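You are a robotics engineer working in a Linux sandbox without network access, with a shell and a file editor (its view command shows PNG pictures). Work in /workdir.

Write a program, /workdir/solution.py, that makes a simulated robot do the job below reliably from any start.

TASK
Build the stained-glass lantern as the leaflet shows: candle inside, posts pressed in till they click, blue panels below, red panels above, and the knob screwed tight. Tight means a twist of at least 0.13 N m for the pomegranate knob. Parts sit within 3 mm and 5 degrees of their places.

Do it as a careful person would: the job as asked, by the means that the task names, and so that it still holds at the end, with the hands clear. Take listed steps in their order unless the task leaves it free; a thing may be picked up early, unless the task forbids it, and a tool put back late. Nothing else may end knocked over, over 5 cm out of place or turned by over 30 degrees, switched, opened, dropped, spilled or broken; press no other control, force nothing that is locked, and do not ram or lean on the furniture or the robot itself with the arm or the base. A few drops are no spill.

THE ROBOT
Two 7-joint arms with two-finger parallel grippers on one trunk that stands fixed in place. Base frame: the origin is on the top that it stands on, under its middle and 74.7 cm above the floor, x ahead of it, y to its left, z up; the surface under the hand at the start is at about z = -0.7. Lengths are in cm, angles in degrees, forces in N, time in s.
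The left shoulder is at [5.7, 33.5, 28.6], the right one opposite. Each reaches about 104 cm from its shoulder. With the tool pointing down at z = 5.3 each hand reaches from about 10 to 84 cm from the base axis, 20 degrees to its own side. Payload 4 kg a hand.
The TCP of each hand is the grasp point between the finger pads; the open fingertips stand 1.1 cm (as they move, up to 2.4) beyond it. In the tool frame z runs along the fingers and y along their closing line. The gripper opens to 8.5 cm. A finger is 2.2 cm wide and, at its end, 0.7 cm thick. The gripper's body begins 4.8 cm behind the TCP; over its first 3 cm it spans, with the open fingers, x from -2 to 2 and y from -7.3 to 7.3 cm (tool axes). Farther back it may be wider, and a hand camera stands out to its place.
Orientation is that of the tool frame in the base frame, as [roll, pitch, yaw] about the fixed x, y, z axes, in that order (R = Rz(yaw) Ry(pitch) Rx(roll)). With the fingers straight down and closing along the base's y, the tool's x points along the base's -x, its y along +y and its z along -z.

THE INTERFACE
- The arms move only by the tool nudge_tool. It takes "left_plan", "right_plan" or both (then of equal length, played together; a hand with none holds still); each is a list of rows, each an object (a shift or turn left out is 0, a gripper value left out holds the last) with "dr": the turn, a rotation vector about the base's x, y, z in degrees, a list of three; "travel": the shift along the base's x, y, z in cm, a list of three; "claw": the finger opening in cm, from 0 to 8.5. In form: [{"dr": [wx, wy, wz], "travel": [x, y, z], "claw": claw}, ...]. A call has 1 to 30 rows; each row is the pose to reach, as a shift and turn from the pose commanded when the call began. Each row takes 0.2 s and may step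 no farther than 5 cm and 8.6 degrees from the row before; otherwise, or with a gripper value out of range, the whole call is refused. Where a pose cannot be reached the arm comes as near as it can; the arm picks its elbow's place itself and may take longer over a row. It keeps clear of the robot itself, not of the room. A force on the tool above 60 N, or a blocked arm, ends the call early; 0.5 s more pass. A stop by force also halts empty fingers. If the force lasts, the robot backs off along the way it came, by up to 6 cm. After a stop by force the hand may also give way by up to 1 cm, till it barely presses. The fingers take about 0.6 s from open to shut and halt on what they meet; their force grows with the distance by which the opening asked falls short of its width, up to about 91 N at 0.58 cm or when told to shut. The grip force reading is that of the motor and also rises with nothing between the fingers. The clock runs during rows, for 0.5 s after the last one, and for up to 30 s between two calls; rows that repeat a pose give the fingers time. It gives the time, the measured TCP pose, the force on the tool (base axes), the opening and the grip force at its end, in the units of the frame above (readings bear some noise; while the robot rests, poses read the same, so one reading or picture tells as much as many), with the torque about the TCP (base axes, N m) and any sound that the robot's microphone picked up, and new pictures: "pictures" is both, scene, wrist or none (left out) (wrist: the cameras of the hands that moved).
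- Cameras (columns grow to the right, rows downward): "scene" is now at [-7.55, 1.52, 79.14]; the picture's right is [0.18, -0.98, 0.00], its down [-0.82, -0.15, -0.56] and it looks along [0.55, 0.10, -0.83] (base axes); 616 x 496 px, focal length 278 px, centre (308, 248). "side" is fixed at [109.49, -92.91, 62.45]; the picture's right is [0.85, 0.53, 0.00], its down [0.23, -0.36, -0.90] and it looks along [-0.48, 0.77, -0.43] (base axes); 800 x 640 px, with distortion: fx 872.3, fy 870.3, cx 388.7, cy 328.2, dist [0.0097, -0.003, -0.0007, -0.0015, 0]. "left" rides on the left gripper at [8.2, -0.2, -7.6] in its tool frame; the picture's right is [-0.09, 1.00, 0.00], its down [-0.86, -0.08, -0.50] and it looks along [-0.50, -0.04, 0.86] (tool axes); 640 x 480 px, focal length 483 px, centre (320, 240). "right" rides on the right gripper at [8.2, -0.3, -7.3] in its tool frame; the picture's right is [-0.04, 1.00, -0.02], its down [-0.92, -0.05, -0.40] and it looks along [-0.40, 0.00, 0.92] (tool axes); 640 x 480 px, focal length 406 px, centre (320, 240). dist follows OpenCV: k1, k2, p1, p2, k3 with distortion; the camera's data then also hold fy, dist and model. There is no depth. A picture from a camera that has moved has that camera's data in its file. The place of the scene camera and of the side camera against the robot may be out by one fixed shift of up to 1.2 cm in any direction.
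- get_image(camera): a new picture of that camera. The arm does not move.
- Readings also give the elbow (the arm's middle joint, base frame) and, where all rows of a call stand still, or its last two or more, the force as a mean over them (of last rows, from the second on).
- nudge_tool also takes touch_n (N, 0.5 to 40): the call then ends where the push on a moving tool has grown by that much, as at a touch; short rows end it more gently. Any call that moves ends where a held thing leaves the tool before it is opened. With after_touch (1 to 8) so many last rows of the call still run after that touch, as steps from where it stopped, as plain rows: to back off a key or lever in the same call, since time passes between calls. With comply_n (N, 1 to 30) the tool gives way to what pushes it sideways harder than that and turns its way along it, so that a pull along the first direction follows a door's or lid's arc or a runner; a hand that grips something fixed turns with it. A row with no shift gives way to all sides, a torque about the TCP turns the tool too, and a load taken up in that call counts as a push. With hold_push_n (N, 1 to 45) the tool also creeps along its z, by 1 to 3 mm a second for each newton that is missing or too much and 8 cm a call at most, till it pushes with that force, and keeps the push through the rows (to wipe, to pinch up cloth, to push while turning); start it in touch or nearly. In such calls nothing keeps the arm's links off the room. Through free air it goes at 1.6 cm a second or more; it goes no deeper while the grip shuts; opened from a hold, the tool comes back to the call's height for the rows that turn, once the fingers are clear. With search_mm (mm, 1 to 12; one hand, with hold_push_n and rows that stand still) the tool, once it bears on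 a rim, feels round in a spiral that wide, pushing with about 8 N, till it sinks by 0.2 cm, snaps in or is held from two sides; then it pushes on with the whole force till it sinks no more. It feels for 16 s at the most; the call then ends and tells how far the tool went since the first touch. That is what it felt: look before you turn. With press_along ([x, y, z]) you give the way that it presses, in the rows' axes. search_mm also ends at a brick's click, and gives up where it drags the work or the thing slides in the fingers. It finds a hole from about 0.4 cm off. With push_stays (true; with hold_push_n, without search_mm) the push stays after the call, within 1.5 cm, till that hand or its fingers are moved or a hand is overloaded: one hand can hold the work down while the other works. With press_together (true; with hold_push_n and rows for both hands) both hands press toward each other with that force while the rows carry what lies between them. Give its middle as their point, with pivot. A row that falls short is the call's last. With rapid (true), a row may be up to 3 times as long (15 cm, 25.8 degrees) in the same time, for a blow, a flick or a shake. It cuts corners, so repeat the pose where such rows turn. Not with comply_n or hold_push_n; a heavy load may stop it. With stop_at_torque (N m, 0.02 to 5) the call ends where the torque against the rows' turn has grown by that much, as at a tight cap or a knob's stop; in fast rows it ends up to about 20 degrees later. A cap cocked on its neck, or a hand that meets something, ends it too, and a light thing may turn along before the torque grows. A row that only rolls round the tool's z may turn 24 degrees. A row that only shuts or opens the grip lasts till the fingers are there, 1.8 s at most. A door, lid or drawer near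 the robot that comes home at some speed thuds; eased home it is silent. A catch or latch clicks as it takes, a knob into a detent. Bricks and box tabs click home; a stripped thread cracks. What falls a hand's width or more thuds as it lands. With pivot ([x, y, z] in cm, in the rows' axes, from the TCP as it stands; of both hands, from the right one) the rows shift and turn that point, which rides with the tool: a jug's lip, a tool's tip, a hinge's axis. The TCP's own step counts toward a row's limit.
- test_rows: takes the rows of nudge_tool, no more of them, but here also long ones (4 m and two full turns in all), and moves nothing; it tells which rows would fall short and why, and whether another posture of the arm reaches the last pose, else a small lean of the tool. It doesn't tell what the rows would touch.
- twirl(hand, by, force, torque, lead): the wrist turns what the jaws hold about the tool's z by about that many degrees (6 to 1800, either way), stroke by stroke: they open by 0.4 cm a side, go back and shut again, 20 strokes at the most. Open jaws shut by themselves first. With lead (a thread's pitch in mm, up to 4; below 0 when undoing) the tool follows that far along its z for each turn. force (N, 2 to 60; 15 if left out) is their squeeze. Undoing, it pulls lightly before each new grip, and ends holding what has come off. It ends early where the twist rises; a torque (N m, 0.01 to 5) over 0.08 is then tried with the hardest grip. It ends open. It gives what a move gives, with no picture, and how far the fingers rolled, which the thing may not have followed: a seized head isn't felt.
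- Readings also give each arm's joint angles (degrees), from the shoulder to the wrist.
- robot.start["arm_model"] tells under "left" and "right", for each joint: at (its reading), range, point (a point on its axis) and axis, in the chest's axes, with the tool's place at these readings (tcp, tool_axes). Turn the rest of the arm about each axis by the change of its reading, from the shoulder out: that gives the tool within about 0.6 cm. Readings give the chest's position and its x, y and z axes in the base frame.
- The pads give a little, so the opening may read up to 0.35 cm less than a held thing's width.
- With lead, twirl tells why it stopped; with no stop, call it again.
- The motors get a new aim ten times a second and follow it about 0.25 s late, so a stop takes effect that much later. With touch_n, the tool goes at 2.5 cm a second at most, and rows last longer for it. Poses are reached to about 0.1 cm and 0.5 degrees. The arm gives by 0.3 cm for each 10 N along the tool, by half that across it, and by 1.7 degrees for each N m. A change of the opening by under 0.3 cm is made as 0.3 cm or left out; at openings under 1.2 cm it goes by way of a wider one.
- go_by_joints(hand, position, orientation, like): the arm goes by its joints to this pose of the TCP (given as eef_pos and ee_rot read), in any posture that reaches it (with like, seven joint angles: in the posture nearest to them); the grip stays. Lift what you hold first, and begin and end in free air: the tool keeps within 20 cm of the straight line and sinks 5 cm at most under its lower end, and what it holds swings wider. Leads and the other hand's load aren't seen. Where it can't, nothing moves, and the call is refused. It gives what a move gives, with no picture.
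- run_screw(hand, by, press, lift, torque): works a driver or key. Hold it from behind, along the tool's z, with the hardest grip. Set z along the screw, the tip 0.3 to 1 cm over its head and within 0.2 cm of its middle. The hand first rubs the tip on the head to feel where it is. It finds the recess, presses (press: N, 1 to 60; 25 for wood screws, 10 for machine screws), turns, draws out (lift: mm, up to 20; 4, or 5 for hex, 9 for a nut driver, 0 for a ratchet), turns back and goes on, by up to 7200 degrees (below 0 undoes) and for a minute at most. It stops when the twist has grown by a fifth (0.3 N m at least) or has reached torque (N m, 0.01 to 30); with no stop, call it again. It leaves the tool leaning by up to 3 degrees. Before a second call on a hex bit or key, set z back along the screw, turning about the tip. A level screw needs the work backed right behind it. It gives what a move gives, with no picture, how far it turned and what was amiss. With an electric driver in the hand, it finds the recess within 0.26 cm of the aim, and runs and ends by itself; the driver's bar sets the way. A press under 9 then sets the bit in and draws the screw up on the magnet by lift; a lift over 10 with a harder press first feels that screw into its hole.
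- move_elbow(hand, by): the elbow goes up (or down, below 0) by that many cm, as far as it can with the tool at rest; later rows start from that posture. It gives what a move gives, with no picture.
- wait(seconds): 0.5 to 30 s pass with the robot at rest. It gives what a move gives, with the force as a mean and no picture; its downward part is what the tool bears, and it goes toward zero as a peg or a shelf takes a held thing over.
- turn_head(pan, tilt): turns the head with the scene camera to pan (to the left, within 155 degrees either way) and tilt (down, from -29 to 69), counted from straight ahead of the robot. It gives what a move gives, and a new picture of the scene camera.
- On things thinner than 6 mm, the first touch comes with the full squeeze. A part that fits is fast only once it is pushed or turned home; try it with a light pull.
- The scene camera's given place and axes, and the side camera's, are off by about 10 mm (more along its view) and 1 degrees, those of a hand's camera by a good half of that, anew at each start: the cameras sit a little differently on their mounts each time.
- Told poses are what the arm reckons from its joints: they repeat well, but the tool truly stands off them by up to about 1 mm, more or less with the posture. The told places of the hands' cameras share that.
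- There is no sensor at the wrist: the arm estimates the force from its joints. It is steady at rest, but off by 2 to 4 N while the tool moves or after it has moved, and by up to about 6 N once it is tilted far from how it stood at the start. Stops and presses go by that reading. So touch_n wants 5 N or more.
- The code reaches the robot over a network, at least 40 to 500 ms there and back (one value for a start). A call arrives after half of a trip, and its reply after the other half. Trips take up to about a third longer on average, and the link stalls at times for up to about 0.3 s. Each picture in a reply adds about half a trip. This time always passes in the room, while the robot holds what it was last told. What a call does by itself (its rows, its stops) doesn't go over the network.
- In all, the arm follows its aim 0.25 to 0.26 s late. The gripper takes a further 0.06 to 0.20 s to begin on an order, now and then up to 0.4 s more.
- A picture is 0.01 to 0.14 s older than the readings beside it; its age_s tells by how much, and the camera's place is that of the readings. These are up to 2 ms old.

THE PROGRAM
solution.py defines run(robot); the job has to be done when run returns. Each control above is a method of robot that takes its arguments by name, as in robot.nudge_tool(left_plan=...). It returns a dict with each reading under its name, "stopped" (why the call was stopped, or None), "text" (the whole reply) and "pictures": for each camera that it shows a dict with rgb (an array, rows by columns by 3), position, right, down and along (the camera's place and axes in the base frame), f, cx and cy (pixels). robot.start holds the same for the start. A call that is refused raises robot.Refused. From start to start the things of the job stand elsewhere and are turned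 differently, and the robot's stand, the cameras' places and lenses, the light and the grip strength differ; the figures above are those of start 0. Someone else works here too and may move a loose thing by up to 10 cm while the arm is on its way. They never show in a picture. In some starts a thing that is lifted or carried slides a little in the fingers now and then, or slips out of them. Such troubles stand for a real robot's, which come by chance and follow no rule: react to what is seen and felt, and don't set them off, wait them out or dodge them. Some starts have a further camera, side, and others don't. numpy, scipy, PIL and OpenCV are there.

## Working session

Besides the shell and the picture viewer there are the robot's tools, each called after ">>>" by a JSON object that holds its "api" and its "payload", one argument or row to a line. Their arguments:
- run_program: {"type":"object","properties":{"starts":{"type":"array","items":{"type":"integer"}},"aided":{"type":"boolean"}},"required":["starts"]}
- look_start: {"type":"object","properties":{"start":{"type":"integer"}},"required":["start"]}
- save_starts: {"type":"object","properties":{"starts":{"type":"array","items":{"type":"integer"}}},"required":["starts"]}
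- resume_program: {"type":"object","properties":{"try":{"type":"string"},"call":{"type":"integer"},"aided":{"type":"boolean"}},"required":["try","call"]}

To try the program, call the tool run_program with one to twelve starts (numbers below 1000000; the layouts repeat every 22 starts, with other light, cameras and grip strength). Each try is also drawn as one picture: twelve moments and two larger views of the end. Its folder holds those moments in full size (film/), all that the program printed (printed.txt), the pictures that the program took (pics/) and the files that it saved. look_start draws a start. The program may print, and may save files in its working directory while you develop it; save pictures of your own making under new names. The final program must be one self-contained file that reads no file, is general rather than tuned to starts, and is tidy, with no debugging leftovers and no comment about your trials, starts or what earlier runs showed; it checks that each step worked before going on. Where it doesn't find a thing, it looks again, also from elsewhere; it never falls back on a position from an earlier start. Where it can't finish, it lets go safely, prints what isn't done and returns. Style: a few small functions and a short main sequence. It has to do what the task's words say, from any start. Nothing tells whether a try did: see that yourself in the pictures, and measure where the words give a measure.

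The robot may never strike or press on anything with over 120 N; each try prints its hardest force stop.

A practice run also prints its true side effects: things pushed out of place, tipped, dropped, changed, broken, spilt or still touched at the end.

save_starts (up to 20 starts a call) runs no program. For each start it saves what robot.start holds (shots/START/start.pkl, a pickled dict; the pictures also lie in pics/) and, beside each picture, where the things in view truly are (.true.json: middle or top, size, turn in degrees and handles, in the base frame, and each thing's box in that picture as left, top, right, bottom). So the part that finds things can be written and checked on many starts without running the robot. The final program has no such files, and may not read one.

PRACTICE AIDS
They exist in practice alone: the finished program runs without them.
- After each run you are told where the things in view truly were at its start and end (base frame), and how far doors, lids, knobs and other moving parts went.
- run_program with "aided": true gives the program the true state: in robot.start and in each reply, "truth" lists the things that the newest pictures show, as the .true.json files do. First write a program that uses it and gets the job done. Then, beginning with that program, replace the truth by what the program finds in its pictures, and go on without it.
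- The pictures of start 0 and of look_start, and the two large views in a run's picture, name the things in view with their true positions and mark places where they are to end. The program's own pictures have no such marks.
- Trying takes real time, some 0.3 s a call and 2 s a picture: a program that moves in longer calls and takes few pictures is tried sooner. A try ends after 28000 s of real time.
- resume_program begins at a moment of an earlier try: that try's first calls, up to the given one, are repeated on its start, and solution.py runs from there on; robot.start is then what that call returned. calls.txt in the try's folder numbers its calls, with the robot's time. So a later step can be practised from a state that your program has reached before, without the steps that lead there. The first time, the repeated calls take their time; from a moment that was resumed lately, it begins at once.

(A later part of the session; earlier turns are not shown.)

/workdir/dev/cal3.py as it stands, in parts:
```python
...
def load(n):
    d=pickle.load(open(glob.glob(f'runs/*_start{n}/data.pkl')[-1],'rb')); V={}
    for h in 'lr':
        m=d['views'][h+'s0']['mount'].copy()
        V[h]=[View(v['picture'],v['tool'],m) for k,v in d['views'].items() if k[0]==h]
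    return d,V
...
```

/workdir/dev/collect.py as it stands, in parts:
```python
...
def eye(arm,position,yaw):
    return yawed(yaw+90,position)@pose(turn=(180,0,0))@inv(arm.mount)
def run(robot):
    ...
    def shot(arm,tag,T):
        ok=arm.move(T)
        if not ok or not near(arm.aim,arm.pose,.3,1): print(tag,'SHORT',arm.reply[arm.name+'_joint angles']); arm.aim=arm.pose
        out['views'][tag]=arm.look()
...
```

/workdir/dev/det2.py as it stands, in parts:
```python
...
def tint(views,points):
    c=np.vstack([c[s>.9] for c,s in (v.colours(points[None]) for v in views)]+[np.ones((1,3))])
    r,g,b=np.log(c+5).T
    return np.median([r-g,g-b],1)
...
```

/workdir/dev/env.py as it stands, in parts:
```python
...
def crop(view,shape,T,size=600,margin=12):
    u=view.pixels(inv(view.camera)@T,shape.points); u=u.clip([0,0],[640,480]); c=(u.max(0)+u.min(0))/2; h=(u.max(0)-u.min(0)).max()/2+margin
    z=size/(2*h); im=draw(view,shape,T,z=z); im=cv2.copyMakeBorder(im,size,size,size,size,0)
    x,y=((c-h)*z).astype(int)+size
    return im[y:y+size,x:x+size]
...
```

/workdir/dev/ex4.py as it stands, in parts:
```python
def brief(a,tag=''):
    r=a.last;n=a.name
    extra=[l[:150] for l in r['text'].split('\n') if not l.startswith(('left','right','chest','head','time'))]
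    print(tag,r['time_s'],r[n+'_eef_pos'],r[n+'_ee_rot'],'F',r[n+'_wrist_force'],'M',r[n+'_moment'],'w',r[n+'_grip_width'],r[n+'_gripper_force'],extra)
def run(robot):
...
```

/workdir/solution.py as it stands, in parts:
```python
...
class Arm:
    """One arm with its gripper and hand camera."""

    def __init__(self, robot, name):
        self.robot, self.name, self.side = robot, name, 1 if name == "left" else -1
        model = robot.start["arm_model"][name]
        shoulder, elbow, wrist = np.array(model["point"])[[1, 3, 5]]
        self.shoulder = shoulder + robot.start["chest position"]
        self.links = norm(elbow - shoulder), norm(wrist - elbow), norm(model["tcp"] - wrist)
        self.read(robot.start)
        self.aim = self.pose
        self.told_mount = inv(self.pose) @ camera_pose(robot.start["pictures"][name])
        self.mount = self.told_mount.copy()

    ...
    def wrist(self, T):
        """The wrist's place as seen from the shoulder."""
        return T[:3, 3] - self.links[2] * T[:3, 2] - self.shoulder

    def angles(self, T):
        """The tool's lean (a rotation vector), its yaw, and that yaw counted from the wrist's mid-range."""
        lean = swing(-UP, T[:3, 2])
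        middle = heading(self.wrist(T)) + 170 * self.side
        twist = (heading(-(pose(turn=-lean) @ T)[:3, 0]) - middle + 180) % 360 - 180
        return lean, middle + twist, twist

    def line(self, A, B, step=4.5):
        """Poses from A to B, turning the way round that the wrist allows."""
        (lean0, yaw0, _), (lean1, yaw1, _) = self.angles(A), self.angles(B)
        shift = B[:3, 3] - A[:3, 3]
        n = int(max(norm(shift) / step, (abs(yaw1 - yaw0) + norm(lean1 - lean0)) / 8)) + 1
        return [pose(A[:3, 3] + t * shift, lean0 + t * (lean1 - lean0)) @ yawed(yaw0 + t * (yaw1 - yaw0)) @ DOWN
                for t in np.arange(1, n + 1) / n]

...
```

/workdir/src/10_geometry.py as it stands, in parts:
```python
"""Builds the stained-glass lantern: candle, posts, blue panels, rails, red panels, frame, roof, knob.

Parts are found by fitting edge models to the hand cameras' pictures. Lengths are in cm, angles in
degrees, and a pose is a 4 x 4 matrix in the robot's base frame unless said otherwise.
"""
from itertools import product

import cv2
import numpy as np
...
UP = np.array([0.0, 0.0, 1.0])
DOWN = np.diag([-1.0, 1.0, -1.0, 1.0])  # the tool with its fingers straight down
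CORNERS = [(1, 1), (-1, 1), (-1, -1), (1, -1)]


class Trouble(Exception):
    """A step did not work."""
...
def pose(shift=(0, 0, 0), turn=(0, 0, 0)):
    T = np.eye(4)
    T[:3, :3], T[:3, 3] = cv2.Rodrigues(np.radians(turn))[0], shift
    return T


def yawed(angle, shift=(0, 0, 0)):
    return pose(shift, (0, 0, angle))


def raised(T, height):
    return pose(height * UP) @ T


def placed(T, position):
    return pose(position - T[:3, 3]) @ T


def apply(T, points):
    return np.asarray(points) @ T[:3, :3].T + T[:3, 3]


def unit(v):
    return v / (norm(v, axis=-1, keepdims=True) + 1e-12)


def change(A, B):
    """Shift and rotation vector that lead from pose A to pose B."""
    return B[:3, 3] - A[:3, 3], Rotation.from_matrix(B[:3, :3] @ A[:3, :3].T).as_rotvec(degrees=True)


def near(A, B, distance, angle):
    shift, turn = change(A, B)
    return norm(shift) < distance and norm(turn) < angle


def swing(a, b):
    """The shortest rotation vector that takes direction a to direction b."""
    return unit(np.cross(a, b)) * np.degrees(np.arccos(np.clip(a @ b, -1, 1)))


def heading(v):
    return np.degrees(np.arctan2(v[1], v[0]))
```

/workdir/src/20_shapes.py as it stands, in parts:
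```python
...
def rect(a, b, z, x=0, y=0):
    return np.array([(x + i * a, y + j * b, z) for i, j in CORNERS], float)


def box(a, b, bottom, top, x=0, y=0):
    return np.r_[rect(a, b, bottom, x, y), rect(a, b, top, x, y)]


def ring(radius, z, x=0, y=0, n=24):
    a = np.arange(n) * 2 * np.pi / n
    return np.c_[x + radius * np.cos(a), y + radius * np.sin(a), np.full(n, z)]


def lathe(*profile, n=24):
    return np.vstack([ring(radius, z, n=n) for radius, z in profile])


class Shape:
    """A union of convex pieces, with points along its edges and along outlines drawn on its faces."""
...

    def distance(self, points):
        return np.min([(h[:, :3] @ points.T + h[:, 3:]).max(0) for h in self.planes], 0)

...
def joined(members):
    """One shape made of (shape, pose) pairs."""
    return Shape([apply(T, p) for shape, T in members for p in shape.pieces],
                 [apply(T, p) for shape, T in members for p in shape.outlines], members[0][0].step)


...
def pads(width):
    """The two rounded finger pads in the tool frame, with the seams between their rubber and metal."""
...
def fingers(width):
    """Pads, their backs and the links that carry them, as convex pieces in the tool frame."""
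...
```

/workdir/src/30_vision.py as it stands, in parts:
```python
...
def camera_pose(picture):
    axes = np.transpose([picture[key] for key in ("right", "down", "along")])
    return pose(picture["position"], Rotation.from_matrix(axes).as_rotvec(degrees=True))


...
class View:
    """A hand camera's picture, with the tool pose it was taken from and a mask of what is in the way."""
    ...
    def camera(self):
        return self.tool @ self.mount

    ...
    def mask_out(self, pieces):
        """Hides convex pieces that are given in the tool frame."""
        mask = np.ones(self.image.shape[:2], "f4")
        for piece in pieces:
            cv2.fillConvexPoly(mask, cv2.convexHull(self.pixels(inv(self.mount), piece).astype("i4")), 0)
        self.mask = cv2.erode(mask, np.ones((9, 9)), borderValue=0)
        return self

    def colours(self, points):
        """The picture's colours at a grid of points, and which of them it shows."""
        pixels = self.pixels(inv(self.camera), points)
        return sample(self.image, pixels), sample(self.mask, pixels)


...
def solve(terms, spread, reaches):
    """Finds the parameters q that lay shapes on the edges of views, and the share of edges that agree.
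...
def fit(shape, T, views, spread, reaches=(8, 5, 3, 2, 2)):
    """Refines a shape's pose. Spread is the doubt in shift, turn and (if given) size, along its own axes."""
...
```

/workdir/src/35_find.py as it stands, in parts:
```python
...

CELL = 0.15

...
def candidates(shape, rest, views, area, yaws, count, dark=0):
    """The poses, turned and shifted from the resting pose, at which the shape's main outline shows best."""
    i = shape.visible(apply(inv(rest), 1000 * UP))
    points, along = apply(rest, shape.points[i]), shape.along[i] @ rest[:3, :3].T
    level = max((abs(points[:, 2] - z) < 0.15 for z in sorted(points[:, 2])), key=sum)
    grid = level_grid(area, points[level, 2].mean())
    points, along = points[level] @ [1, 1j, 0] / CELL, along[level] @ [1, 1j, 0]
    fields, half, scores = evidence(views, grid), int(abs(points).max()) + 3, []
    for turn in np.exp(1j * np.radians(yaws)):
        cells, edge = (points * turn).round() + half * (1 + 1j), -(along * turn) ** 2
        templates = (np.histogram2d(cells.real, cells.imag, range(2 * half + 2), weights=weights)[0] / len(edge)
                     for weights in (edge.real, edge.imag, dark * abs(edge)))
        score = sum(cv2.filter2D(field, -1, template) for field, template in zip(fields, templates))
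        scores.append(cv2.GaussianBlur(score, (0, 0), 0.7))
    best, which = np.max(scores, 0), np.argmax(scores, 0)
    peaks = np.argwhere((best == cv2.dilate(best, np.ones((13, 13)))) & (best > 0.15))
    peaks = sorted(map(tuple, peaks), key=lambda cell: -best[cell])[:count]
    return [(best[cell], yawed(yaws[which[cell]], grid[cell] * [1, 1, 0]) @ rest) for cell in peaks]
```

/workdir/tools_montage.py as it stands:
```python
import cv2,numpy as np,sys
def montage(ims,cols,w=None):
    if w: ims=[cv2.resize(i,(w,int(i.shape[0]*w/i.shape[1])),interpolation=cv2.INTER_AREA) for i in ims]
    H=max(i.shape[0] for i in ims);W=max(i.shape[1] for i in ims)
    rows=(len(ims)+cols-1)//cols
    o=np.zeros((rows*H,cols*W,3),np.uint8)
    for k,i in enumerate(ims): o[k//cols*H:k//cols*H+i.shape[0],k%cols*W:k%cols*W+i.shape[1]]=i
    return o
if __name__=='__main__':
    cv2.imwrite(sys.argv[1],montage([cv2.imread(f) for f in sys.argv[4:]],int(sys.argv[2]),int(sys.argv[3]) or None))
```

View /workdir/tmp/a.png

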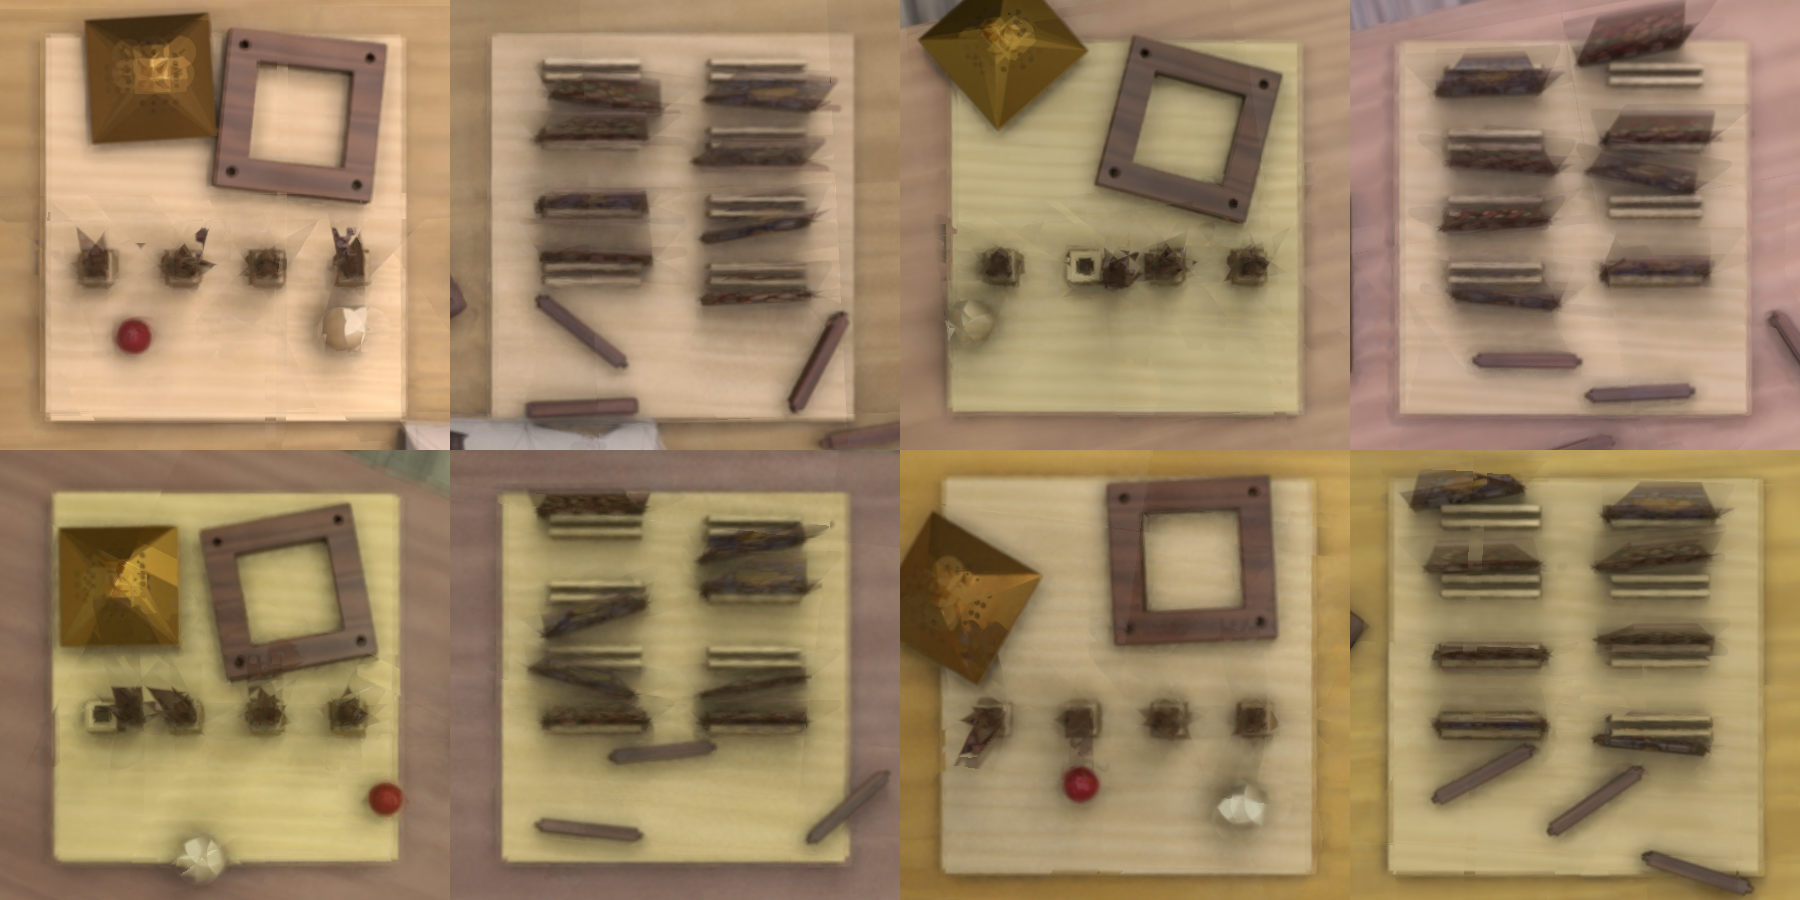

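```bash
cd /workdir && cp src/25_parts.py dev/models_old.py && python3 - <<'E'
s=open('src/10_geometry.py').read()
s=s.replace("from itertools import product\n","from copy import copy\nfrom dataclasses import dataclass\nfrom functools import cache, cached_property\nfrom itertools import product\n")
s=s.replace("def apply(T, points):","def scaled(factor):\n    return np.diag([factor, factor, factor, 1.0])\n\n\ndef apply(T, points):")
open('src/10_geometry.py','w').write(s)
s=open('src/20_shapes.py').read()
s=s.replace("    def distance(self, points):",'''    @cached_property
    def skin(self):
        """Points scattered densely over the surface."""
        faces = np.vstack([piece[ConvexHull(piece).simplices] for piece in self.pieces])
        areas = norm(np.cross(faces[:, 1] - faces[:, 0], faces[:, 2] - faces[:, 0]), axis=1) / 2
        faces = faces.repeat(np.ceil(30 * areas).astype(int), 0)
        return (np.random.default_rng(0).dirichlet([1, 1, 1], len(faces))[:, :, None] * faces).sum(1)

    def distance(self, points):''')
s+='''@cache
def hand_points(width):
    """Points on the whole hand in the tool frame; its upper parts are taken a little larger than they are."""
    hand = Shape(fingers(width) + [
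        box(2.2, 4.5, -10, -7), lathe((4.2, -9.7), (5, -17), (5.5, -36), n=12), box(2.3, 2, -13, -8.2, 8.1),
        box(1.5, 2.2, -12, -8.2, -4.4), box(4.4, 5, -17, -13.5, 4.4)], step=0.5)
    return np.r_[hand.points, hand.skin[::25]]


'''
open('src/20_shapes.py','w').write(s)
E
cat > src/25_parts.py <<'E'
# ---------------------------------------------------------------- the kit at its nominal size

PITCH, BOARD, ARC = 4.92, 0.72, np.radians([0, 30, 60, 90])
QUARTERS = [yawed(angle) for angle in (0, 90, 180, 270)]
BASE = Shape([np.vstack([box(a, a, 0.4 - h, 0.9 + h) for a, h in zip(6.95 + 0.4 * np.cos(ARC), 0.4 * np.sin(ARC))]),
              box(6.41, 6.41, 1, 2.8)],
             [rect(0.595, 0.595, 2.8, i * PITCH, j * PITCH) for i, j in CORNERS] + [ring(1.76, 2.8, n=36)], 0.4)
CANDLE = Shape([lathe((1.7, 0), (1.7, 4.9), n=36)])
POST = Shape([box(0.555, 0.555, 0, 1.3), box(0.46, 0.46, 1.25, 15.4), lathe((0.35, 15.3), (0.35, 16.1), (0.21, 16.28), n=8)]
             + [np.r_[box(0.32, 0.32, 1.25, 15.3, x, y), rect(0.22, 0.22, 15.4, x, y)] for x, y, _ in rect(0.63, 0.63, 0)],
             step=0.6)
PANEL = Shape([box(4.35, 0.25, -3.3, 3.3)], step=0.2)
RAIL = Shape([box(3.85, 0.56, -0.56, 0.56), box(4.35, 0.18, -0.56, 0.56)], step=0.2)
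FRAME = Shape([apply(T, box(6.12, 1.17, 0, 1.22, 0, 4.95)) for T in QUARTERS],
              [ring(0.39, 1.22, i * PITCH, j * PITCH, 12) for i, j in CORNERS], 0.4)
ROOF = Shape([np.r_[box(4.8, 4.8, 0.65, 0.9), rect(1.2, 1.2, 3.4)], box(3.6, 3.6, 0, 0.7),
              lathe((1.05, 3.3), (1.05, 4.55)), lathe((0.25, 4.5), (0.25, 6.1), n=12)])
KNOB = Shape([lathe((0.8, 0), (1.15, 0.5), (1.25, 1.1), (1.15, 1.7), (0.85, 2.2), (0.3, 2.6)),
              lathe((0.3, 2.5), (0.5, 3.15), n=12)])
POST_BOARD = Shape([box(15.05, 14.1, 0, BOARD)] + [box(1.4, 1.4, 0.5, 2, -3.3, y) for y in (-9.9, -3.3, 3.3, 9.9)], step=1)
PANEL_BOARD = Shape([box(15.05, 14.1, 0, BOARD)]
                    + [box(0.85, 3.8, 0.5, 1.7, x, y) for x, y in product((-3.85, 1.45, 6.7, 12), (-6.45, 6.45))], step=1)
LEAFLET = Shape([np.r_[rect(0.1, 20, 0.2, 7.1), rect(0, 20, 25.6, -7.2)]], step=1)


class Kind:
    """A sort of thing at the kit's size.

    order: how many turns about its z axis leave it the same. dark: whether to look for it as a dark spot.
    grips: places on it for the pads' round ends, with y as the closing line, where it is width wide.
    seats: its places in the frame of the lantern's base. entry: how far it sinks into a seat.
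    """

    def __init__(self, name, scale, shape, order, dark=False, width=0, grips=(), seats=(), entry=0):
        self.name, self.order, self.dark, self.width, self.entry = name, order, dark, width * scale, entry * scale
        self.shape = joined([(shape, scaled(scale))])
        self.grips, self.seats = ([placed(T, T[:3, 3] * scale) for T in poses] for poses in (grips, seats))
        self.turns = [yawed(360 * i / order) for i in range(order)]


def kit(s):
    def sides(z, x=0):
        return [T @ pose((x, PITCH, z)) for T in QUARTERS]

    edge = [pose((x, 0, z)) for x, z in product((0, -1.2, 1.2), (1.9, 2.65))]
    bar = [pose((x, 0, 0.2)) for x in (0, -0.8, 0.8, -1.5, 1.5, -3, 3)]
    return {kind.name: kind for kind in [
        Kind("base", s, BASE, 4, False, 5.05, [yawed(a, (0, 3.9, 2.5)) for a in (0, 180)]),
        Kind("candle", s, CANDLE, 12, False, 3.4, [pose(3.25 * UP)], [pose(1.8 * UP)], 1),
        Kind("post", s, POST, 4, True, 1.9, [pose(13.4 * UP)], sides(1.55, PITCH), 1.25),
        Kind("blue panel", s, PANEL, 2, False, 0.5, edge, sides(6.1), 15),
        Kind("rail", s, RAIL, 2, False, 1.12, bar, sides(9.96), 8.4),
        Kind("red panel", s, PANEL, 2, False, 0.5, edge, sides(13.82), 7.3),
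        Kind("frame", s, FRAME, 4, False, 2.34, [yawed(a, (0, 4.95, 0.75)) for a in (0, 180)], [pose(17 * UP)], 0.85),
        Kind("roof", s, ROOF, 4, False, 2.1, [yawed(a, 4.1 * UP) for a in (0, 45)], [pose(17.57 * UP)], 0.65),
        Kind("knob", s, KNOB, 12, True, 2.5, [pose(0.9 * UP)], [pose(22.12 * UP)], 1.55),
        Kind("post board", s, POST_BOARD, 1), Kind("panel board", s, PANEL_BOARD, 1), Kind("leaflet", 1, LEAFLET, 1)]}


@dataclass(eq=False)
class Thing:
    kind: Kind
    pose: np.ndarray

    def covers(self, point):
        return self.kind.shape.distance(apply(inv(self.pose), [point]))[0] < 0.4


E
cat > src/37_heights.py <<'E'
# ---------------------------------------------------------------- keeping clear

class Heights:
    """A map of how high the things on the table stand: as they are, and with room to spare round them."""

    def __init__(self, things, table):
        self.close = np.full((800, 1200), table, "f4")
        for thing in things:
            points = apply(thing.pose, thing.kind.shape.skin)
            np.maximum.at(self.close, self.cells(points), points[:, 2].astype("f4"))
        self.close = cv2.dilate(self.close, np.ones((3, 3)))
        self.roomy = cv2.dilate(self.close, cv2.getStructuringElement(cv2.MORPH_ELLIPSE, (15, 15)))
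        self.travel = np.maximum(self.roomy, table + 6) + 1.5

    @staticmethod
    def cells(points):
        return tuple(((points[:, :2] + [15, 90]) / CELL).astype(int).clip(0, [799, 1199]).T)

    def gap(self, level, points):
        """How far the points stay above one of the maps."""
        return (points[:, 2] - level[self.cells(points)]).min()


E
cat > src/40_arm.py <<'E'
# ---------------------------------------------------------------- arms

class Arm:
    """One arm with its gripper and hand camera."""

    def __init__(self, robot, name):
        self.robot, self.name, self.side = robot, name, 1 if name == "left" else -1
        model = robot.start["arm_model"][name]
        shoulder, elbow, wrist = np.array(model["point"])[[1, 3, 5]]
        self.shoulder = shoulder + robot.start["chest position"]
        self.links = norm(elbow - shoulder), norm(wrist - elbow), norm(model["tcp"] - wrist)
        self.home = yawed(170 * self.side, (38, 44 * self.side, 40)) @ DOWN
        self.read(robot.start)
        self.aim, self.held = self.pose, None  # a held thing has its pose in the tool frame
        self.told_mount = inv(self.pose) @ camera_pose(robot.start["pictures"][name])
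        self.mount = self.told_mount.copy()

    def read(self, reply):
        self.reply, self.width = reply, reply[self.name + "_grip_width"]
        turn = Rotation.from_euler("xyz", reply[self.name + "_ee_rot"], degrees=True)
        self.pose = pose(reply[self.name + "_eef_pos"], turn.as_rotvec(degrees=True))

    def look(self):
        picture = self.robot.get_image(camera=self.name)["pictures"][self.name]
        return View(picture, camera_pose(picture) @ inv(self.told_mount), self.mount).mask_out(fingers(self.width))

    def over(self, position, yaw):
        """The tool pose that puts the camera at this place, looking straight down."""
        return yawed(yaw + 90, position) @ pose(turn=(180, 0, 0)) @ inv(self.mount)

    def wrist(self, T):
        """The wrist's place as seen from the shoulder."""
        return T[:3, 3] - self.links[2] * T[:3, 2] - self.shoulder

    def angles(self, T):
        """The tool's lean (a rotation vector), its yaw, and that yaw counted from the wrist's mid-range."""
        lean = swing(-UP, T[:3, 2])
        middle = heading(self.wrist(T)) + 175 * self.side
        twist = (heading(-(pose(turn=-lean) @ T)[:3, 0]) - middle + 180) % 360 - 180
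        return lean, middle + twist, twist

    def reaches(self, T, spare=0.0):
        wrist, (upper, lower, _) = self.wrist(T), self.links
        span = norm(wrist)
        if not 25.5 + spare < span < upper + lower - 1.6 - spare:
            return False
        droop = np.degrees(np.arccos((lower ** 2 + span ** 2 - upper ** 2) / (2 * lower * span)))
        forearm = apply(pose(turn=droop * unit(np.cross(UP, wrist))), unit(wrist))
        return forearm @ T[:3, 2] > np.cos(np.radians(114 - 4 * spare)) and abs(self.angles(T)[2]) < 150 - 15 * spare

    def line(self, A, B, step=4.5):
        """Poses from A to B, turning the way round that the wrist allows."""
        (lean0, yaw0, _), (lean1, yaw1, _) = self.angles(A), self.angles(B)
        shift = B[:3, 3] - A[:3, 3]
        n = int(max(norm(shift) / step, (abs(yaw1 - yaw0) + norm(lean1 - lean0)) / 8)) + 1
        return [pose(A[:3, 3] + t * shift, lean0 + t * (lean1 - lean0)) @ yawed(yaw0 + t * (yaw1 - yaw0)) @ DOWN
                for t in np.arange(1, n + 1) / n]

    def route(self, A, B, heights, held):
        """Poses that lead up from A, across everything in the way and down to B; none if out of reach."""
        points = hand_points(round(held.kind.width if held else self.width, 1))
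        if held:
            points = np.r_[points, apply(held.pose, held.kind.shape.points)]

        def leg(A, B):
            level = max(T[2, 3] - heights.gap(heights.travel, apply(T, points)) for T in [A] + self.line(A, B, 1.5))
            up, down = (raised(T, max(0, level - T[2, 3])) for T in (A, B))
            return self.line(A, up) + [up] + self.line(up, down) + [down] + self.line(down, B)

        nearer = [[pose(0.4 * (self.home - T)[:3, 3] * [1, 1, 0]) @ T] for T in (B, A)]
        ways = (sum(map(leg, [A] + via, via + [B]), []) for via in [[]] + nearer)
        return next((way for way in ways if all(self.reaches(T, -0.3) for T in way)), [])

    def follow(self, poses, claw=None, **options):
        """Goes through the poses and tells whether it got to the last one."""
        for first in range(0, len(poses), 30):
            part = poses[first:first + 30]
            rows = [dict(travel=shift.tolist(), dr=turn.tolist(), **({} if claw is None else {"claw": float(claw)}))
                    for shift, turn in (change(self.aim, T) for T in part)]
            self.read(self.robot.nudge_tool(**{self.name + "_plan": rows}, **options))
            self.aim = part[-1]
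            if self.reply["stopped"] or "out of reach" in self.reply["text"] or not near(self.aim, self.pose, 1, 3):
                self.aim = self.pose
                return False
        return True

    def move(self, T, step=4.5, **options):
        return self.follow(self.line(self.aim, T, step) + [T, T], **options)

    def travel(self, T, heights, **options):
        way = self.route(self.aim, T, heights, self.held)
        if not (way and self.follow(way + [T, T], **options)):
            raise Trouble(f"the {self.name} arm could not get to {T[:3, 3].round()}")

    def grip(self, claw):
        self.follow([self.aim] * 2, claw)

    def unwind(self):
        """Rises and turns the wrist away from the end of its range, then goes home."""
        sense = self.side * np.sign(self.reply[self.name + "_joint angles"][6])
        high = raised(self.aim, self.home[2, 3] - self.aim[2, 3])
        self.follow(self.line(self.aim, high) + [high @ yawed(-sense * a) for a in range(0, 81, 8)], 8.5)
        self.move(self.home)


E
cat > src/45_calibrate.py <<'E'
# ---------------------------------------------------------------- hand cameras

def survey(arm, shift=0):
    """Pictures from above of this arm's half of the table."""
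    views = []
    for x, y in [(30, 43), (46, 42), (62, 41), (62, 22), (62, 2), (47, 2), (32, 2), (30, 22), (46, 22)]:
        arm.move(arm.over((x - shift, (y + shift) * arm.side, 48), 180 * arm.side), claw=8.5)
        views.append(arm.look())
    return views


def circle(arm, centre):
    """Pictures of one place, with the camera turned four ways."""
    away, views = unit((centre - arm.shoulder) * [1, 1, 0]), []
    for twist in (-125, -45, 45, 125):
        upright = arm.over(43 * UP, heading(away) + 175 * arm.side + twist)
        poses = [pose(centre, lean * np.cross(away, UP)) @ upright for lean in range(5, 30, 3)]
        for T in [T for T in poses if arm.reaches(T, 0.3)][:1]:
            arm.move(T)
            views.append(arm.look())
    return views


def align_with_fingers(arm, views):
    """Corrects the camera's place by where the fingers show; returns a picture of the fingers alone."""
    still, shape = copy(views[0]).mask_out([]), pads(arm.width)
    still.image = np.median([view.image for view in views], 0)
    shifts = product(np.linspace(-1.2, 1.2, 8), np.linspace(-1.2, 1.2, 8), np.linspace(-2.8, 2.8, 9))
    fits = (fit(shape, still.tool @ pose(arm.mount[:3, :3] @ d), [still], (1, 1, 1, 0, 0, 0), (14, 8, 4, 2, 2))
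            for d in shifts)
    arm.mount[:] = inv(max(fits, key=last)[0]) @ still.camera
    for view in views:
        view.mask_out(fingers(arm.width))
    return still


def spot_base(views):
    """The rough pose and size of the lantern's base, and how well it fits."""
    found = []
    for size in (0.96, 1, 1.04, 1.08):
        shape = joined([(BASE, scaled(size))])
        for T in candidates(shape, pose(-0.5 * UP), views, (28, 82, -36, 36), np.arange(0, 90, 3), 3):
            found.append((size, *fit(shape, T, views, (1, 1, 1, 0, 0, 3))))
    return max(found, key=last, default=(1, np.eye(4), 0))


def calibrate(arm):
    """Finds how the camera sits on the hand, from the fingers and the base: views, base pose, kit size."""
    for shift in (0, 5, -3):
        views = survey(arm, shift)
        still = align_with_fingers(arm, views)
        size, rough, _ = spot_base(views)
        around, tool = circle(arm, rough[:3, 3]), views[5].tool

        def attempt(tilt):
            def unpack(q):
                fix = pose(q[:3], q[3:6] + tilt)
                return fix, placed(rough, apply(tool @ fix @ inv(tool), rough[:3, 3]) + q[6:9]) @ yawed(q[9]), size + q[10]

            def base_in(q, view):
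                fix, T, s = unpack(q)
                return inv(view.tool @ fix @ view.mount) @ T @ scaled(s)

            terms = [(BASE, view, base_in) for view in views[3:] + around]
            terms.append((pads(arm.width), still, lambda q, view: inv(unpack(q)[0] @ view.mount)))
            q, score = solve(terms, [0.1] * 3 + [1] * 6 + [3, 0.03], (8, 6, 4, 3, 2, 2))
            return *unpack(q), score

        fix, base, size, score = max(map(attempt, product((-0.8, 0, 0.8), (-0.8, 0, 0.8), [0])), key=last)
        if score > 0.55:
            arm.mount[:] = fix @ arm.mount
            arm.move(arm.home)
            return views, base, size
    raise Trouble("the lantern's base was not found")


E
python3 - <<'E'
s=open('src/10_geometry.py').read()
s=s.replace("from itertools import product\n","from itertools import product\nfrom operator import itemgetter\n").replace("CORNERS = [(1, 1), (-1, 1), (-1, -1), (1, -1)]\n","CORNERS = [(1, 1), (-1, 1), (-1, -1), (1, -1)]\nlast = itemgetter(-1)\n")
open('src/10_geometry.py','w').write(s)
s=open('src/35_find.py').read()
s=s.replace("[(best[cell], yawed(yaws[which[cell]], grid[cell] * [1, 1, 0]) @ rest) for cell in peaks]","[yawed(yaws[which[cell]], grid[cell] * [1, 1, 0]) @ rest for cell in peaks]")
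s+='''def tint(views, points, weights):
    """A weighted sum of the logarithms of red, green and blue, as the views show it at these points."""
    shown = [colours[mask > 0.9] for colours, mask in (view.colours(points[None]) for view in views)]
    return np.mean(np.log(np.vstack(shown + [np.ones(3)]) + 10) @ weights)


def redness(panel, views):
    """How much more red than blue a panel's glass shows, in the two views that see most of its face."""
    glass = apply(panel, list(product(np.linspace(-3.3, 3.3, 12), [0], np.linspace(-1, 2, 6))))
    views = [view for view in views if view.colours(glass[None])[1].mean() > 0.6]
    return tint(sorted(views, key=lambda v: abs(unit((v.camera - panel)[:3, 3]) @ panel[:3, 1]))[-2:], glass, (1, 0, -1))


'''
open('src/35_find.py','w').write(s)
E
cat > src/50_table.py <<'E'
# ---------------------------------------------------------------- what is on the table

class Table:
    """Where the lantern, the loose parts and the fixtures are."""

    def __init__(self, base, size):
        self.kinds, self.level, self.size = kit(size), base[2, 3], size
        self.base, self.built, self.loose, self.fixtures = base, [Thing(self.kinds["base"], np.eye(4))], [], []

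    def things(self):
        return [Thing(part.kind, self.base @ part.pose) for part in self.built] + self.loose + self.fixtures

    def heights(self, without=None):
        return Heights([thing for thing in self.things() if thing is not without], self.level)

    def resting(self, kind, turn=(0, 0, 0), height=0.0):
        T = pose(turn=turn)
        return raised(T, self.level + height - apply(T, kind.shape.points)[:, 2].min())

    def find_fixture(self, name, views, area):
        kind = self.kinds[name]
        poses = candidates(kind.shape, self.resting(kind), views, area, np.arange(-45, 45, 1.5), 14)
        fits = [fit(kind.shape, T, views, (1, 2, 0, 0, 0, 1), (30, 20, 12, 8, 5, 3, 2)) for T in poses]
        self.fixtures += [Thing(kind, T) for T, score in sorted(fits, key=last)[-1:] if score > 0.3]

    def find(self, name, count, views, area, turns=((0, 0, 0),)):
        """Adds to the loose parts up to count of this kind that the views show and that are not yet known."""
        kind, fits, found = self.kinds[name], [], []
        wood = tint(views, apply(self.base @ scaled(self.size), ring(3.3, 2.8, n=60)), YELLOW)
        for turn, height in product(turns, (0, BOARD)):
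            rest = self.resting(kind, turn, height)
            radius = norm(apply(rest, kind.shape.points)[:, :2], axis=1).max()
            yaws = np.arange(0, 360 if any(turn) else 360 / kind.order, 17 / radius)
            for T in candidates(kind.shape, rest, views, area, yaws, 50 if name == "rail" else 2 * count + 8, kind.dark):
                if not any(thing.covers(apply(T, kind.middle)) for thing in self.things()):
                    T, score = fit(kind.shape, T, views, (0.5, 0.5, 0.5, 2, 4, 4), (5, 4, 3, 2, 2))
                    if name == "rail":
                        score -= max(0, tint(views, apply(T, 0.5 * kind.shape.points), YELLOW) - wood)
                    fits.append((T, score))
        for T, score in sorted(fits, key=last, reverse=True):
            if len(found) < count and score > 0.42 and not any(t.covers(apply(T, kind.middle)) for t in self.things()):
                found.append(Thing(kind, T))
                self.loose.append(found[-1])
        return found

    def take_stock(self, left, right):
        self.find_fixture("leaflet", left[5:] + right[5:] + right[:2], (5, 50, -55, 45))
        self.find_fixture("post board", left, LEFT_HALF)
        self.find_fixture("panel board", right, RIGHT_HALF)
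        for name in ("post", "frame", "roof", "candle", "knob"):
            self.find(name, len(self.kinds[name].seats), left, LEFT_HALF)
        for panel in self.find("blue panel", 8, right, RIGHT_HALF):
            if redness(panel.pose, right) > 0.3:
                panel.kind = self.kinds["red panel"]
        self.find("rail", 4, right, RIGHT_HALF, [(0, 0, 0), (90, 0, 0)])


E
sed -i 's/^CELL = 0.15$/CELL = 0.15\nLEFT_HALF, RIGHT_HALF = (12, 86, -16, 68), (12, 86, -70, 8)  # from x to x, from y to y\nYELLOW = (-1, 2, -1)/' src/35_find.py
sed -i 's/        self.turns = \[yawed(360 \* i \/ order) for i in range(order)\]/        self.turns, self.middle = [yawed(360 * i \/ order) for i in range(order)], self.shape.points.mean(0)/' src/25_parts.py
cat > dev/det0.py <<'E'
exec(open('dev/env.py').read())
CAL=pickle.load(open('tmp/cal.pkl','rb'))
def calibrated(n):
    d=pickle.load(open(glob.glob(f'runs/009_start{n}/data.pkl')[-1],'rb')); V={}
    for h in 'lr':
        V[h]=[View(d['views'][h+'s%d'%k]['picture'],d['views'][h+'s%d'%k]['tool'],CAL[n][h][0]).mask_out(fingers(8.53)) for k in (0,1,2,3,8,7,6,5,4)]
    return d,V,CAL[n]['l'][1],(CAL[n]['l'][2]+CAL[n]['r'][2])/2
E
cat > dev/det5.py <<'E'
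exec(open('dev/det0.py').read())
for n in list(CAL)[int(sys.argv[1])::2]:
    d,V,B,s=calibrated(n); t=time.time(); tb=Table(B,s); tb.take_stock(V['l'],V['r']); t=time.time()-t
    bad=[]
    for x in d['truth'][1:]:
        e,p=min(((norm(x['centre'][:2]-p.pose[:2,3]),p) for p in tb.loose),key=lambda a:a[0])
        tilt=np.degrees(np.arccos(abs(p.pose[2,2])))
        if e>.3 or not all(w in x['name'] for w in p.kind.name.split()) or abs(tilt-x['tilt'])>3: bad.append((x['name'],x['tilt'],p.kind.name,round(e,2),round(tilt)))
    print(n,len(tb.loose),[f.pose[:2,3].round(1).tolist() for f in tb.fixtures],np.sort([redness(p.pose,V['r']) for p in tb.loose if 'panel' in p.kind.name]).round(2),'%.2f'%tint(V['r'],apply(B,ring(3.3,2.8,n=60)),(1,0,-1)),'%.0fs'%t,bad or '')
    pickle.dump((B,s,[(t.kind.name,t.pose) for t in tb.loose],[(t.kind.name,t.pose) for t in tb.fixtures]),open(f'tmp/stock{n}.pkl','wb'))
E
export OMP_NUM_THREADS=1 OPENBLAS_NUM_THREADS=1; python3 dev/det5.py 0 > tmp/o1.txt & python3 dev/det5.py 1; wait; cat tmp/o1.txt
```

```text
24 20 [[18.0, -1.9], [48.0, 30.1], [51.8, -24.6]] [0.23 0.24 0.27 0.3  0.5  0.51 0.53 0.55] 0.29 35s 
28 20 [[26.5, -20.2], [53.6, 19.1], [57.0, -36.9]] [0.21 0.25 0.25 0.27 0.47 0.54 0.58 0.63] 0.28 34s [('cross rail', 0, 'rail', np.float64(0.16), 4)]
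35 20 [[24.1, 7.0], [56.1, 31.6], [61.4, -27.0]] [0.26 0.26 0.4  0.41 0.58 0.64 0.66 0.7 ] 0.34 33s [('blue lattice panel', 0, 'red panel', np.float64(0.1), 2), ('blue lattice panel', 0, 'red panel', np.float64(0.11), 1)]
38 20 [[18.1, -1.9], [44.4, 36.4], [52.6, -19.5]] [0.26 0.37 0.38 0.41 0.61 0.61 0.67 0.73] 0.41 34s [('blue lattice panel', 0, 'red panel', np.float64(0.07), 1), ('blue lattice panel', 0, 'red panel', np.float64(0.04), 1), ('blue lattice panel', 0, 'red panel', np.float64(0.06), 0)]
41 19 [[23.5, -4.8], [56.6, 11.6], [52.7, -44.3]] [0.29 0.38 0.38 0.53 0.68 0.7  0.71 0.71] 0.36 30s [('blue lattice panel', 0, 'red panel', np.float64(6.33), 1), ('cross rail', 0, 'red panel', np.float64(7.93), 1), ('blue lattice panel', 0, 'red panel', np.float64(0.11), 1), ('blue lattice panel', 0, 'red panel', np.float64(0.1), 1)]
23 20 [[30.3, -20.0], [54.4, 13.9], [52.1, -42.7]] [0.3  0.33 0.38 0.38 0.59 0.6  0.62 0.68] 0.34 33s [('blue lattice panel', 0, 'red panel', np.float64(0.12), 0), ('blue lattice panel', 0, 'red panel', np.float64(0.06), 0), ('cross rail', 90, 'rail', np.float64(0.06), 85), ('blue lattice panel', 0, 'red panel', np.float64(0.14), 0), ('blue lattice panel', 0, 'red panel', np.float64(0.11), 0)]
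27 20 [[20.7, -3.7], [49.9, 23.5], [50.5, -35.9]] [0.32 0.34 0.35 0.37 0.65 0.67 0.69 0.69] 0.41 35s [('blue lattice panel', 0, 'red panel', np.float64(0.22), 1), ('cross rail', 0, 'rail', np.float64(0.24), 4), ('blue lattice panel', 0, 'red panel', np.float64(0.07), 1), ('blue lattice panel', 0, 'red panel', np.float64(0.26), 0), ('cross rail', 0, 'rail', np.float64(0.27), 3), ('blue lattice panel', 0, 'red panel', np.float64(0.3), 0)]
32 20 [[23.0, 3.9], [54.5, 28.4], [59.8, -26.0]] [0.28 0.46 0.5  0.5  0.75 0.83 0.84 0.9 ] 0.51 34s [('blue lattice panel', 0, 'red panel', np.float64(0.03), 0), ('blue lattice panel', 0, 'red panel', np.float64(0.06), 0), ('blue lattice panel', 0, 'red panel', np.float64(0.02), 1), ('lantern roof', 6, 'roof', np.float64(0.52), 7)]
36 20 [[24.2, 7.4], [54.5, 30.2], [60.8, -27.9]] [0.28 0.34 0.37 0.41 0.61 0.65 0.67 0.69] 0.44 33s [('blue lattice panel', 0, 'red panel', np.float64(0.26), 1), ('blue lattice panel', 0, 'red panel', np.float64(0.12), 0), ('blue lattice panel', 0, 'red panel', np.float64(0.08), 1)]
39 20 [[20.6, 8.2], [46.4, 28.8], [55.6, -27.6]] [0.3  0.37 0.37 0.42 0.56 0.59 0.64 0.64] 0.36 33s [('blue lattice panel', 0, 'red panel', np.float64(0.19), 1), ('blue lattice panel', 0, 'red panel', np.float64(0.19), 0), ('blue lattice panel', 0, 'red panel', np.float64(0.12), 0), ('blue lattice panel', 0, 'red panel', np.float64(0.11), 1)]
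43 20 [[21.8, -4.2], [57.9, 17.6], [52.6, -39.2]] [0.36 0.39 0.4  0.44 0.66 0.66 0.76 0.79] 0.32 31s [('blue lattice panel', 0, 'red panel', np.float64(0.02), 1), ('blue lattice panel', 0, 'red panel', np.float64(0.06), 1), ('blue lattice panel', 0, 'red panel', np.float64(0.18), 0), ('blue lattice panel', 0, 'red panel', np.float64(0.07), 1), ('cross rail', 0, 'rail', np.float64(0.04), 4)]
```

```bash
cd /workdir && export OMP_NUM_THREADS=1 OPENBLAS_NUM_THREADS=1; python3 - <<'E'
exec(open('dev/det0.py').read())
d,V,B,s=calibrated(41); tb=Table(B,s); k=tb.kinds['blue panel']
print([x['centre'][:2] for x in d['truth'] if 'panel' in x['name']])
for h in (0,BOARD):
  print(h,' '.join('(%.1f %.1f %.1f) %.2f'%(*T[:3,3],f) for T,f in (fit(k.shape,T,V['r'],(0.5, 0.5, 0.5, 2, 4, 4), (5, 4, 3, 2, 2)) for T in candidates(k.shape,tb.resting(k,height=h),V['r'],RIGHT_HALF,np.arange(0,180,4),24)) if f>.35))
for n in CAL:
    d,V,B,s=calibrated(n); V=V['r']; out=[]
    def low(views,P): return np.percentile(np.log(np.vstack([c[m>.9] for c,m in (v.colours(P[None]) for v in views)])+10)@(1,0,-1),15)
    for x in sorted(d['truth'],key=lambda x:x['name']):
        if 'panel' in x['name']:
            T=yawed(x['yaw'],x['centre']); glass=apply(T, list(product(np.linspace(-3.3, 3.3, 12), [0], np.linspace(-1, 2, 6))))
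            vs=sorted([v for v in V if v.colours(glass[None])[1].mean()>.6], key=lambda v: abs(unit((v.camera - T)[:3, 3]) @ T[:3, 1]))[-2:]
            out.append(low(vs,glass)-low(V,apply(B,ring(3.3,2.8,n=60))))
    print(n,np.round(out,2))
E
```

```text
[[64.7, -51.4], [66.6, -38.9], [53.9, -51.0], [61.5, -50.6], [46.7, -52.2], [47.6, -37.7], [59.8, -38.0], [52.0, -38.4]]
0 (66.7 -38.9 3.2) 0.64 (64.8 -51.4 3.1) 0.63 (60.0 -38.1 2.4) 0.67 (47.7 -37.7 2.7) 0.64 (52.2 -38.4 3.4) 0.67 (46.8 -52.2 3.3) 0.65 (61.6 -50.6 3.5) 0.65 (53.8 -49.0 2.5) 0.41 (60.0 -50.2 2.7) 0.37 (60.0 -48.9 2.3) 0.44 (58.8 -48.8 3.2) 0.37
0.72 (66.7 -38.9 3.2) 0.64 (64.8 -51.4 3.1) 0.63 (52.0 -38.4 3.4) 0.68 (59.9 -38.0 3.6) 0.64 (46.8 -52.2 3.4) 0.65 (47.7 -37.7 3.3) 0.71 (61.6 -50.6 3.5) 0.65 (54.0 -48.0 3.4) 0.35 (59.8 -48.2 3.2) 0.40
23 [-0.21 -0.17  0.02 -0.02  0.24  0.27  0.24  0.25]
24 [-0.16 -0.18 -0.07 -0.23  0.17  0.18  0.24  0.21]
27 [-0.27 -0.22 -0.25 -0.3   0.29  0.26  0.29  0.26]
28 [-0.25 -0.11 -0.16 -0.16  0.24  0.25  0.25  0.28]
32 [-0.64 -0.29 -0.17 -0.15  0.31  0.29  0.18  0.32]
35 [-0.1  -0.39  0.08 -0.28  0.29  0.31  0.28  0.28]
36 [-0.13 -0.35 -0.19 -0.25  0.22  0.22  0.24  0.21]
38 [-0.31 -0.2  -0.5  -0.21  0.18  0.22  0.19  0.22]
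39 [-0.25 -0.03 -0.09 -0.14  0.09  0.23  0.24  0.25]
41 [-0.4   0.03 -0.17 -0.09  0.33  0.28  0.28  0.3 ]
43 [-0.08 -0.13  0.03 -0.1   0.39  0.3   0.31  0.36]
```

```bash
cd /workdir && export OMP_NUM_THREADS=1 OPENBLAS_NUM_THREADS=1; cat > tmp/t.py <<'E'
exec(open('dev/det0.py').read())
dark=float(sys.argv[1])
for n in CAL:
    d,V,B,s=calibrated(n); tb=Table(B,s); k=tb.kinds['blue panel']
    C=candidates(k.shape,tb.resting(k,height=BOARD),V['r'],RIGHT_HALF,np.arange(0,180,4),24,dark)
    print(dark,n,' '.join('%.1f#%d'%min((norm(T[:2,3]-x['centre'][:2]),i) for i,T in enumerate(C)) for x in d['truth'] if 'panel' in x['name']))
    if n==41 and dark==1:
        T=yawed(88,(53.9,-51,3.2)); cv2.imwrite('tmp/a.png',montage([crop(V['r'][i],k.shape,T,350,25) for i in (0,1,2,3,8)],5))
E
python3 tmp/t.py 0 > tmp/o1.txt & python3 tmp/t.py 1 > tmp/o2.txt; wait; paste tmp/o1.txt tmp/o2.txt
```

```text
0.0 23 0.2#6 0.2#3 0.2#2 0.0#1 0.1#5 0.2#7 0.2#0 0.1#4	1.0 23 0.2#0 0.0#8 0.1#5 0.0#3 0.1#9 0.3#1 0.1#2 0.1#6
0.0 24 0.1#3 0.2#4 0.2#0 0.2#7 0.4#6 0.2#5 0.3#2 0.1#1	1.0 24 0.1#4 0.2#2 0.3#0 0.2#3 0.2#6 0.2#7 0.3#1 0.1#5
0.0 27 0.2#5 0.2#6 0.1#7 0.2#4 0.2#2 0.2#1 0.2#3 0.3#0	1.0 27 0.2#7 0.2#3 0.1#2 0.1#6 0.2#0 0.2#4 0.2#1 0.3#5
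0.0 28 0.2#3 0.2#5 0.1#7 0.0#0 0.1#2 0.1#6 0.2#4 0.2#1	1.0 28 0.3#0 0.2#5 0.4#7 0.1#2 0.2#4 0.2#3 0.2#6 0.2#1
0.0 32 0.0#1 0.1#0 0.0#6 0.1#4 0.0#2 0.0#7 0.1#5 0.1#3	1.0 32 0.2#0 0.3#1 0.2#7 0.2#2 0.2#3 0.2#6 0.1#5 0.1#4
0.0 35 0.1#2 0.1#0 0.0#1 0.1#7 0.0#5 0.1#3 0.1#4 0.1#6	1.0 35 0.3#0 0.5#1 0.1#2 0.1#5 0.2#3 0.1#4 0.4#8 0.1#7
0.0 36 0.2#4 0.1#5 0.1#2 0.1#3 0.1#7 0.1#6 0.1#0 0.1#1	1.0 36 0.1#4 0.2#1 0.1#2 0.1#3 0.1#7 0.2#6 0.2#0 0.1#5
0.0 38 0.1#7 0.1#1 0.1#0 0.1#5 0.0#2 0.1#4 0.0#3 0.1#6	1.0 38 0.2#3 0.1#5 0.1#1 0.1#6 0.2#0 0.1#2 0.1#7 0.1#4
0.0 39 0.2#7 0.1#0 0.1#5 0.0#2 0.1#3 0.1#4 0.1#1 0.1#6	1.0 39 0.3#7 0.2#1 0.2#3 0.2#0 0.1#6 0.1#4 0.1#2 0.1#5
0.0 41 0.1#1 0.1#0 2.9#7 0.1#6 0.1#4 0.1#5 0.1#3 0.1#2	1.0 41 0.2#0 0.1#2 2.9#8 0.3#3 0.1#5 0.1#6 0.1#4 0.1#1
0.0 43 0.1#1 0.0#0 0.1#6 0.1#7 0.1#4 0.2#3 0.0#5 0.1#2	1.0 43 0.1#2 0.3#0 0.1#7 0.1#6 0.1#3 0.2#4 0.1#8 0.2#1
```

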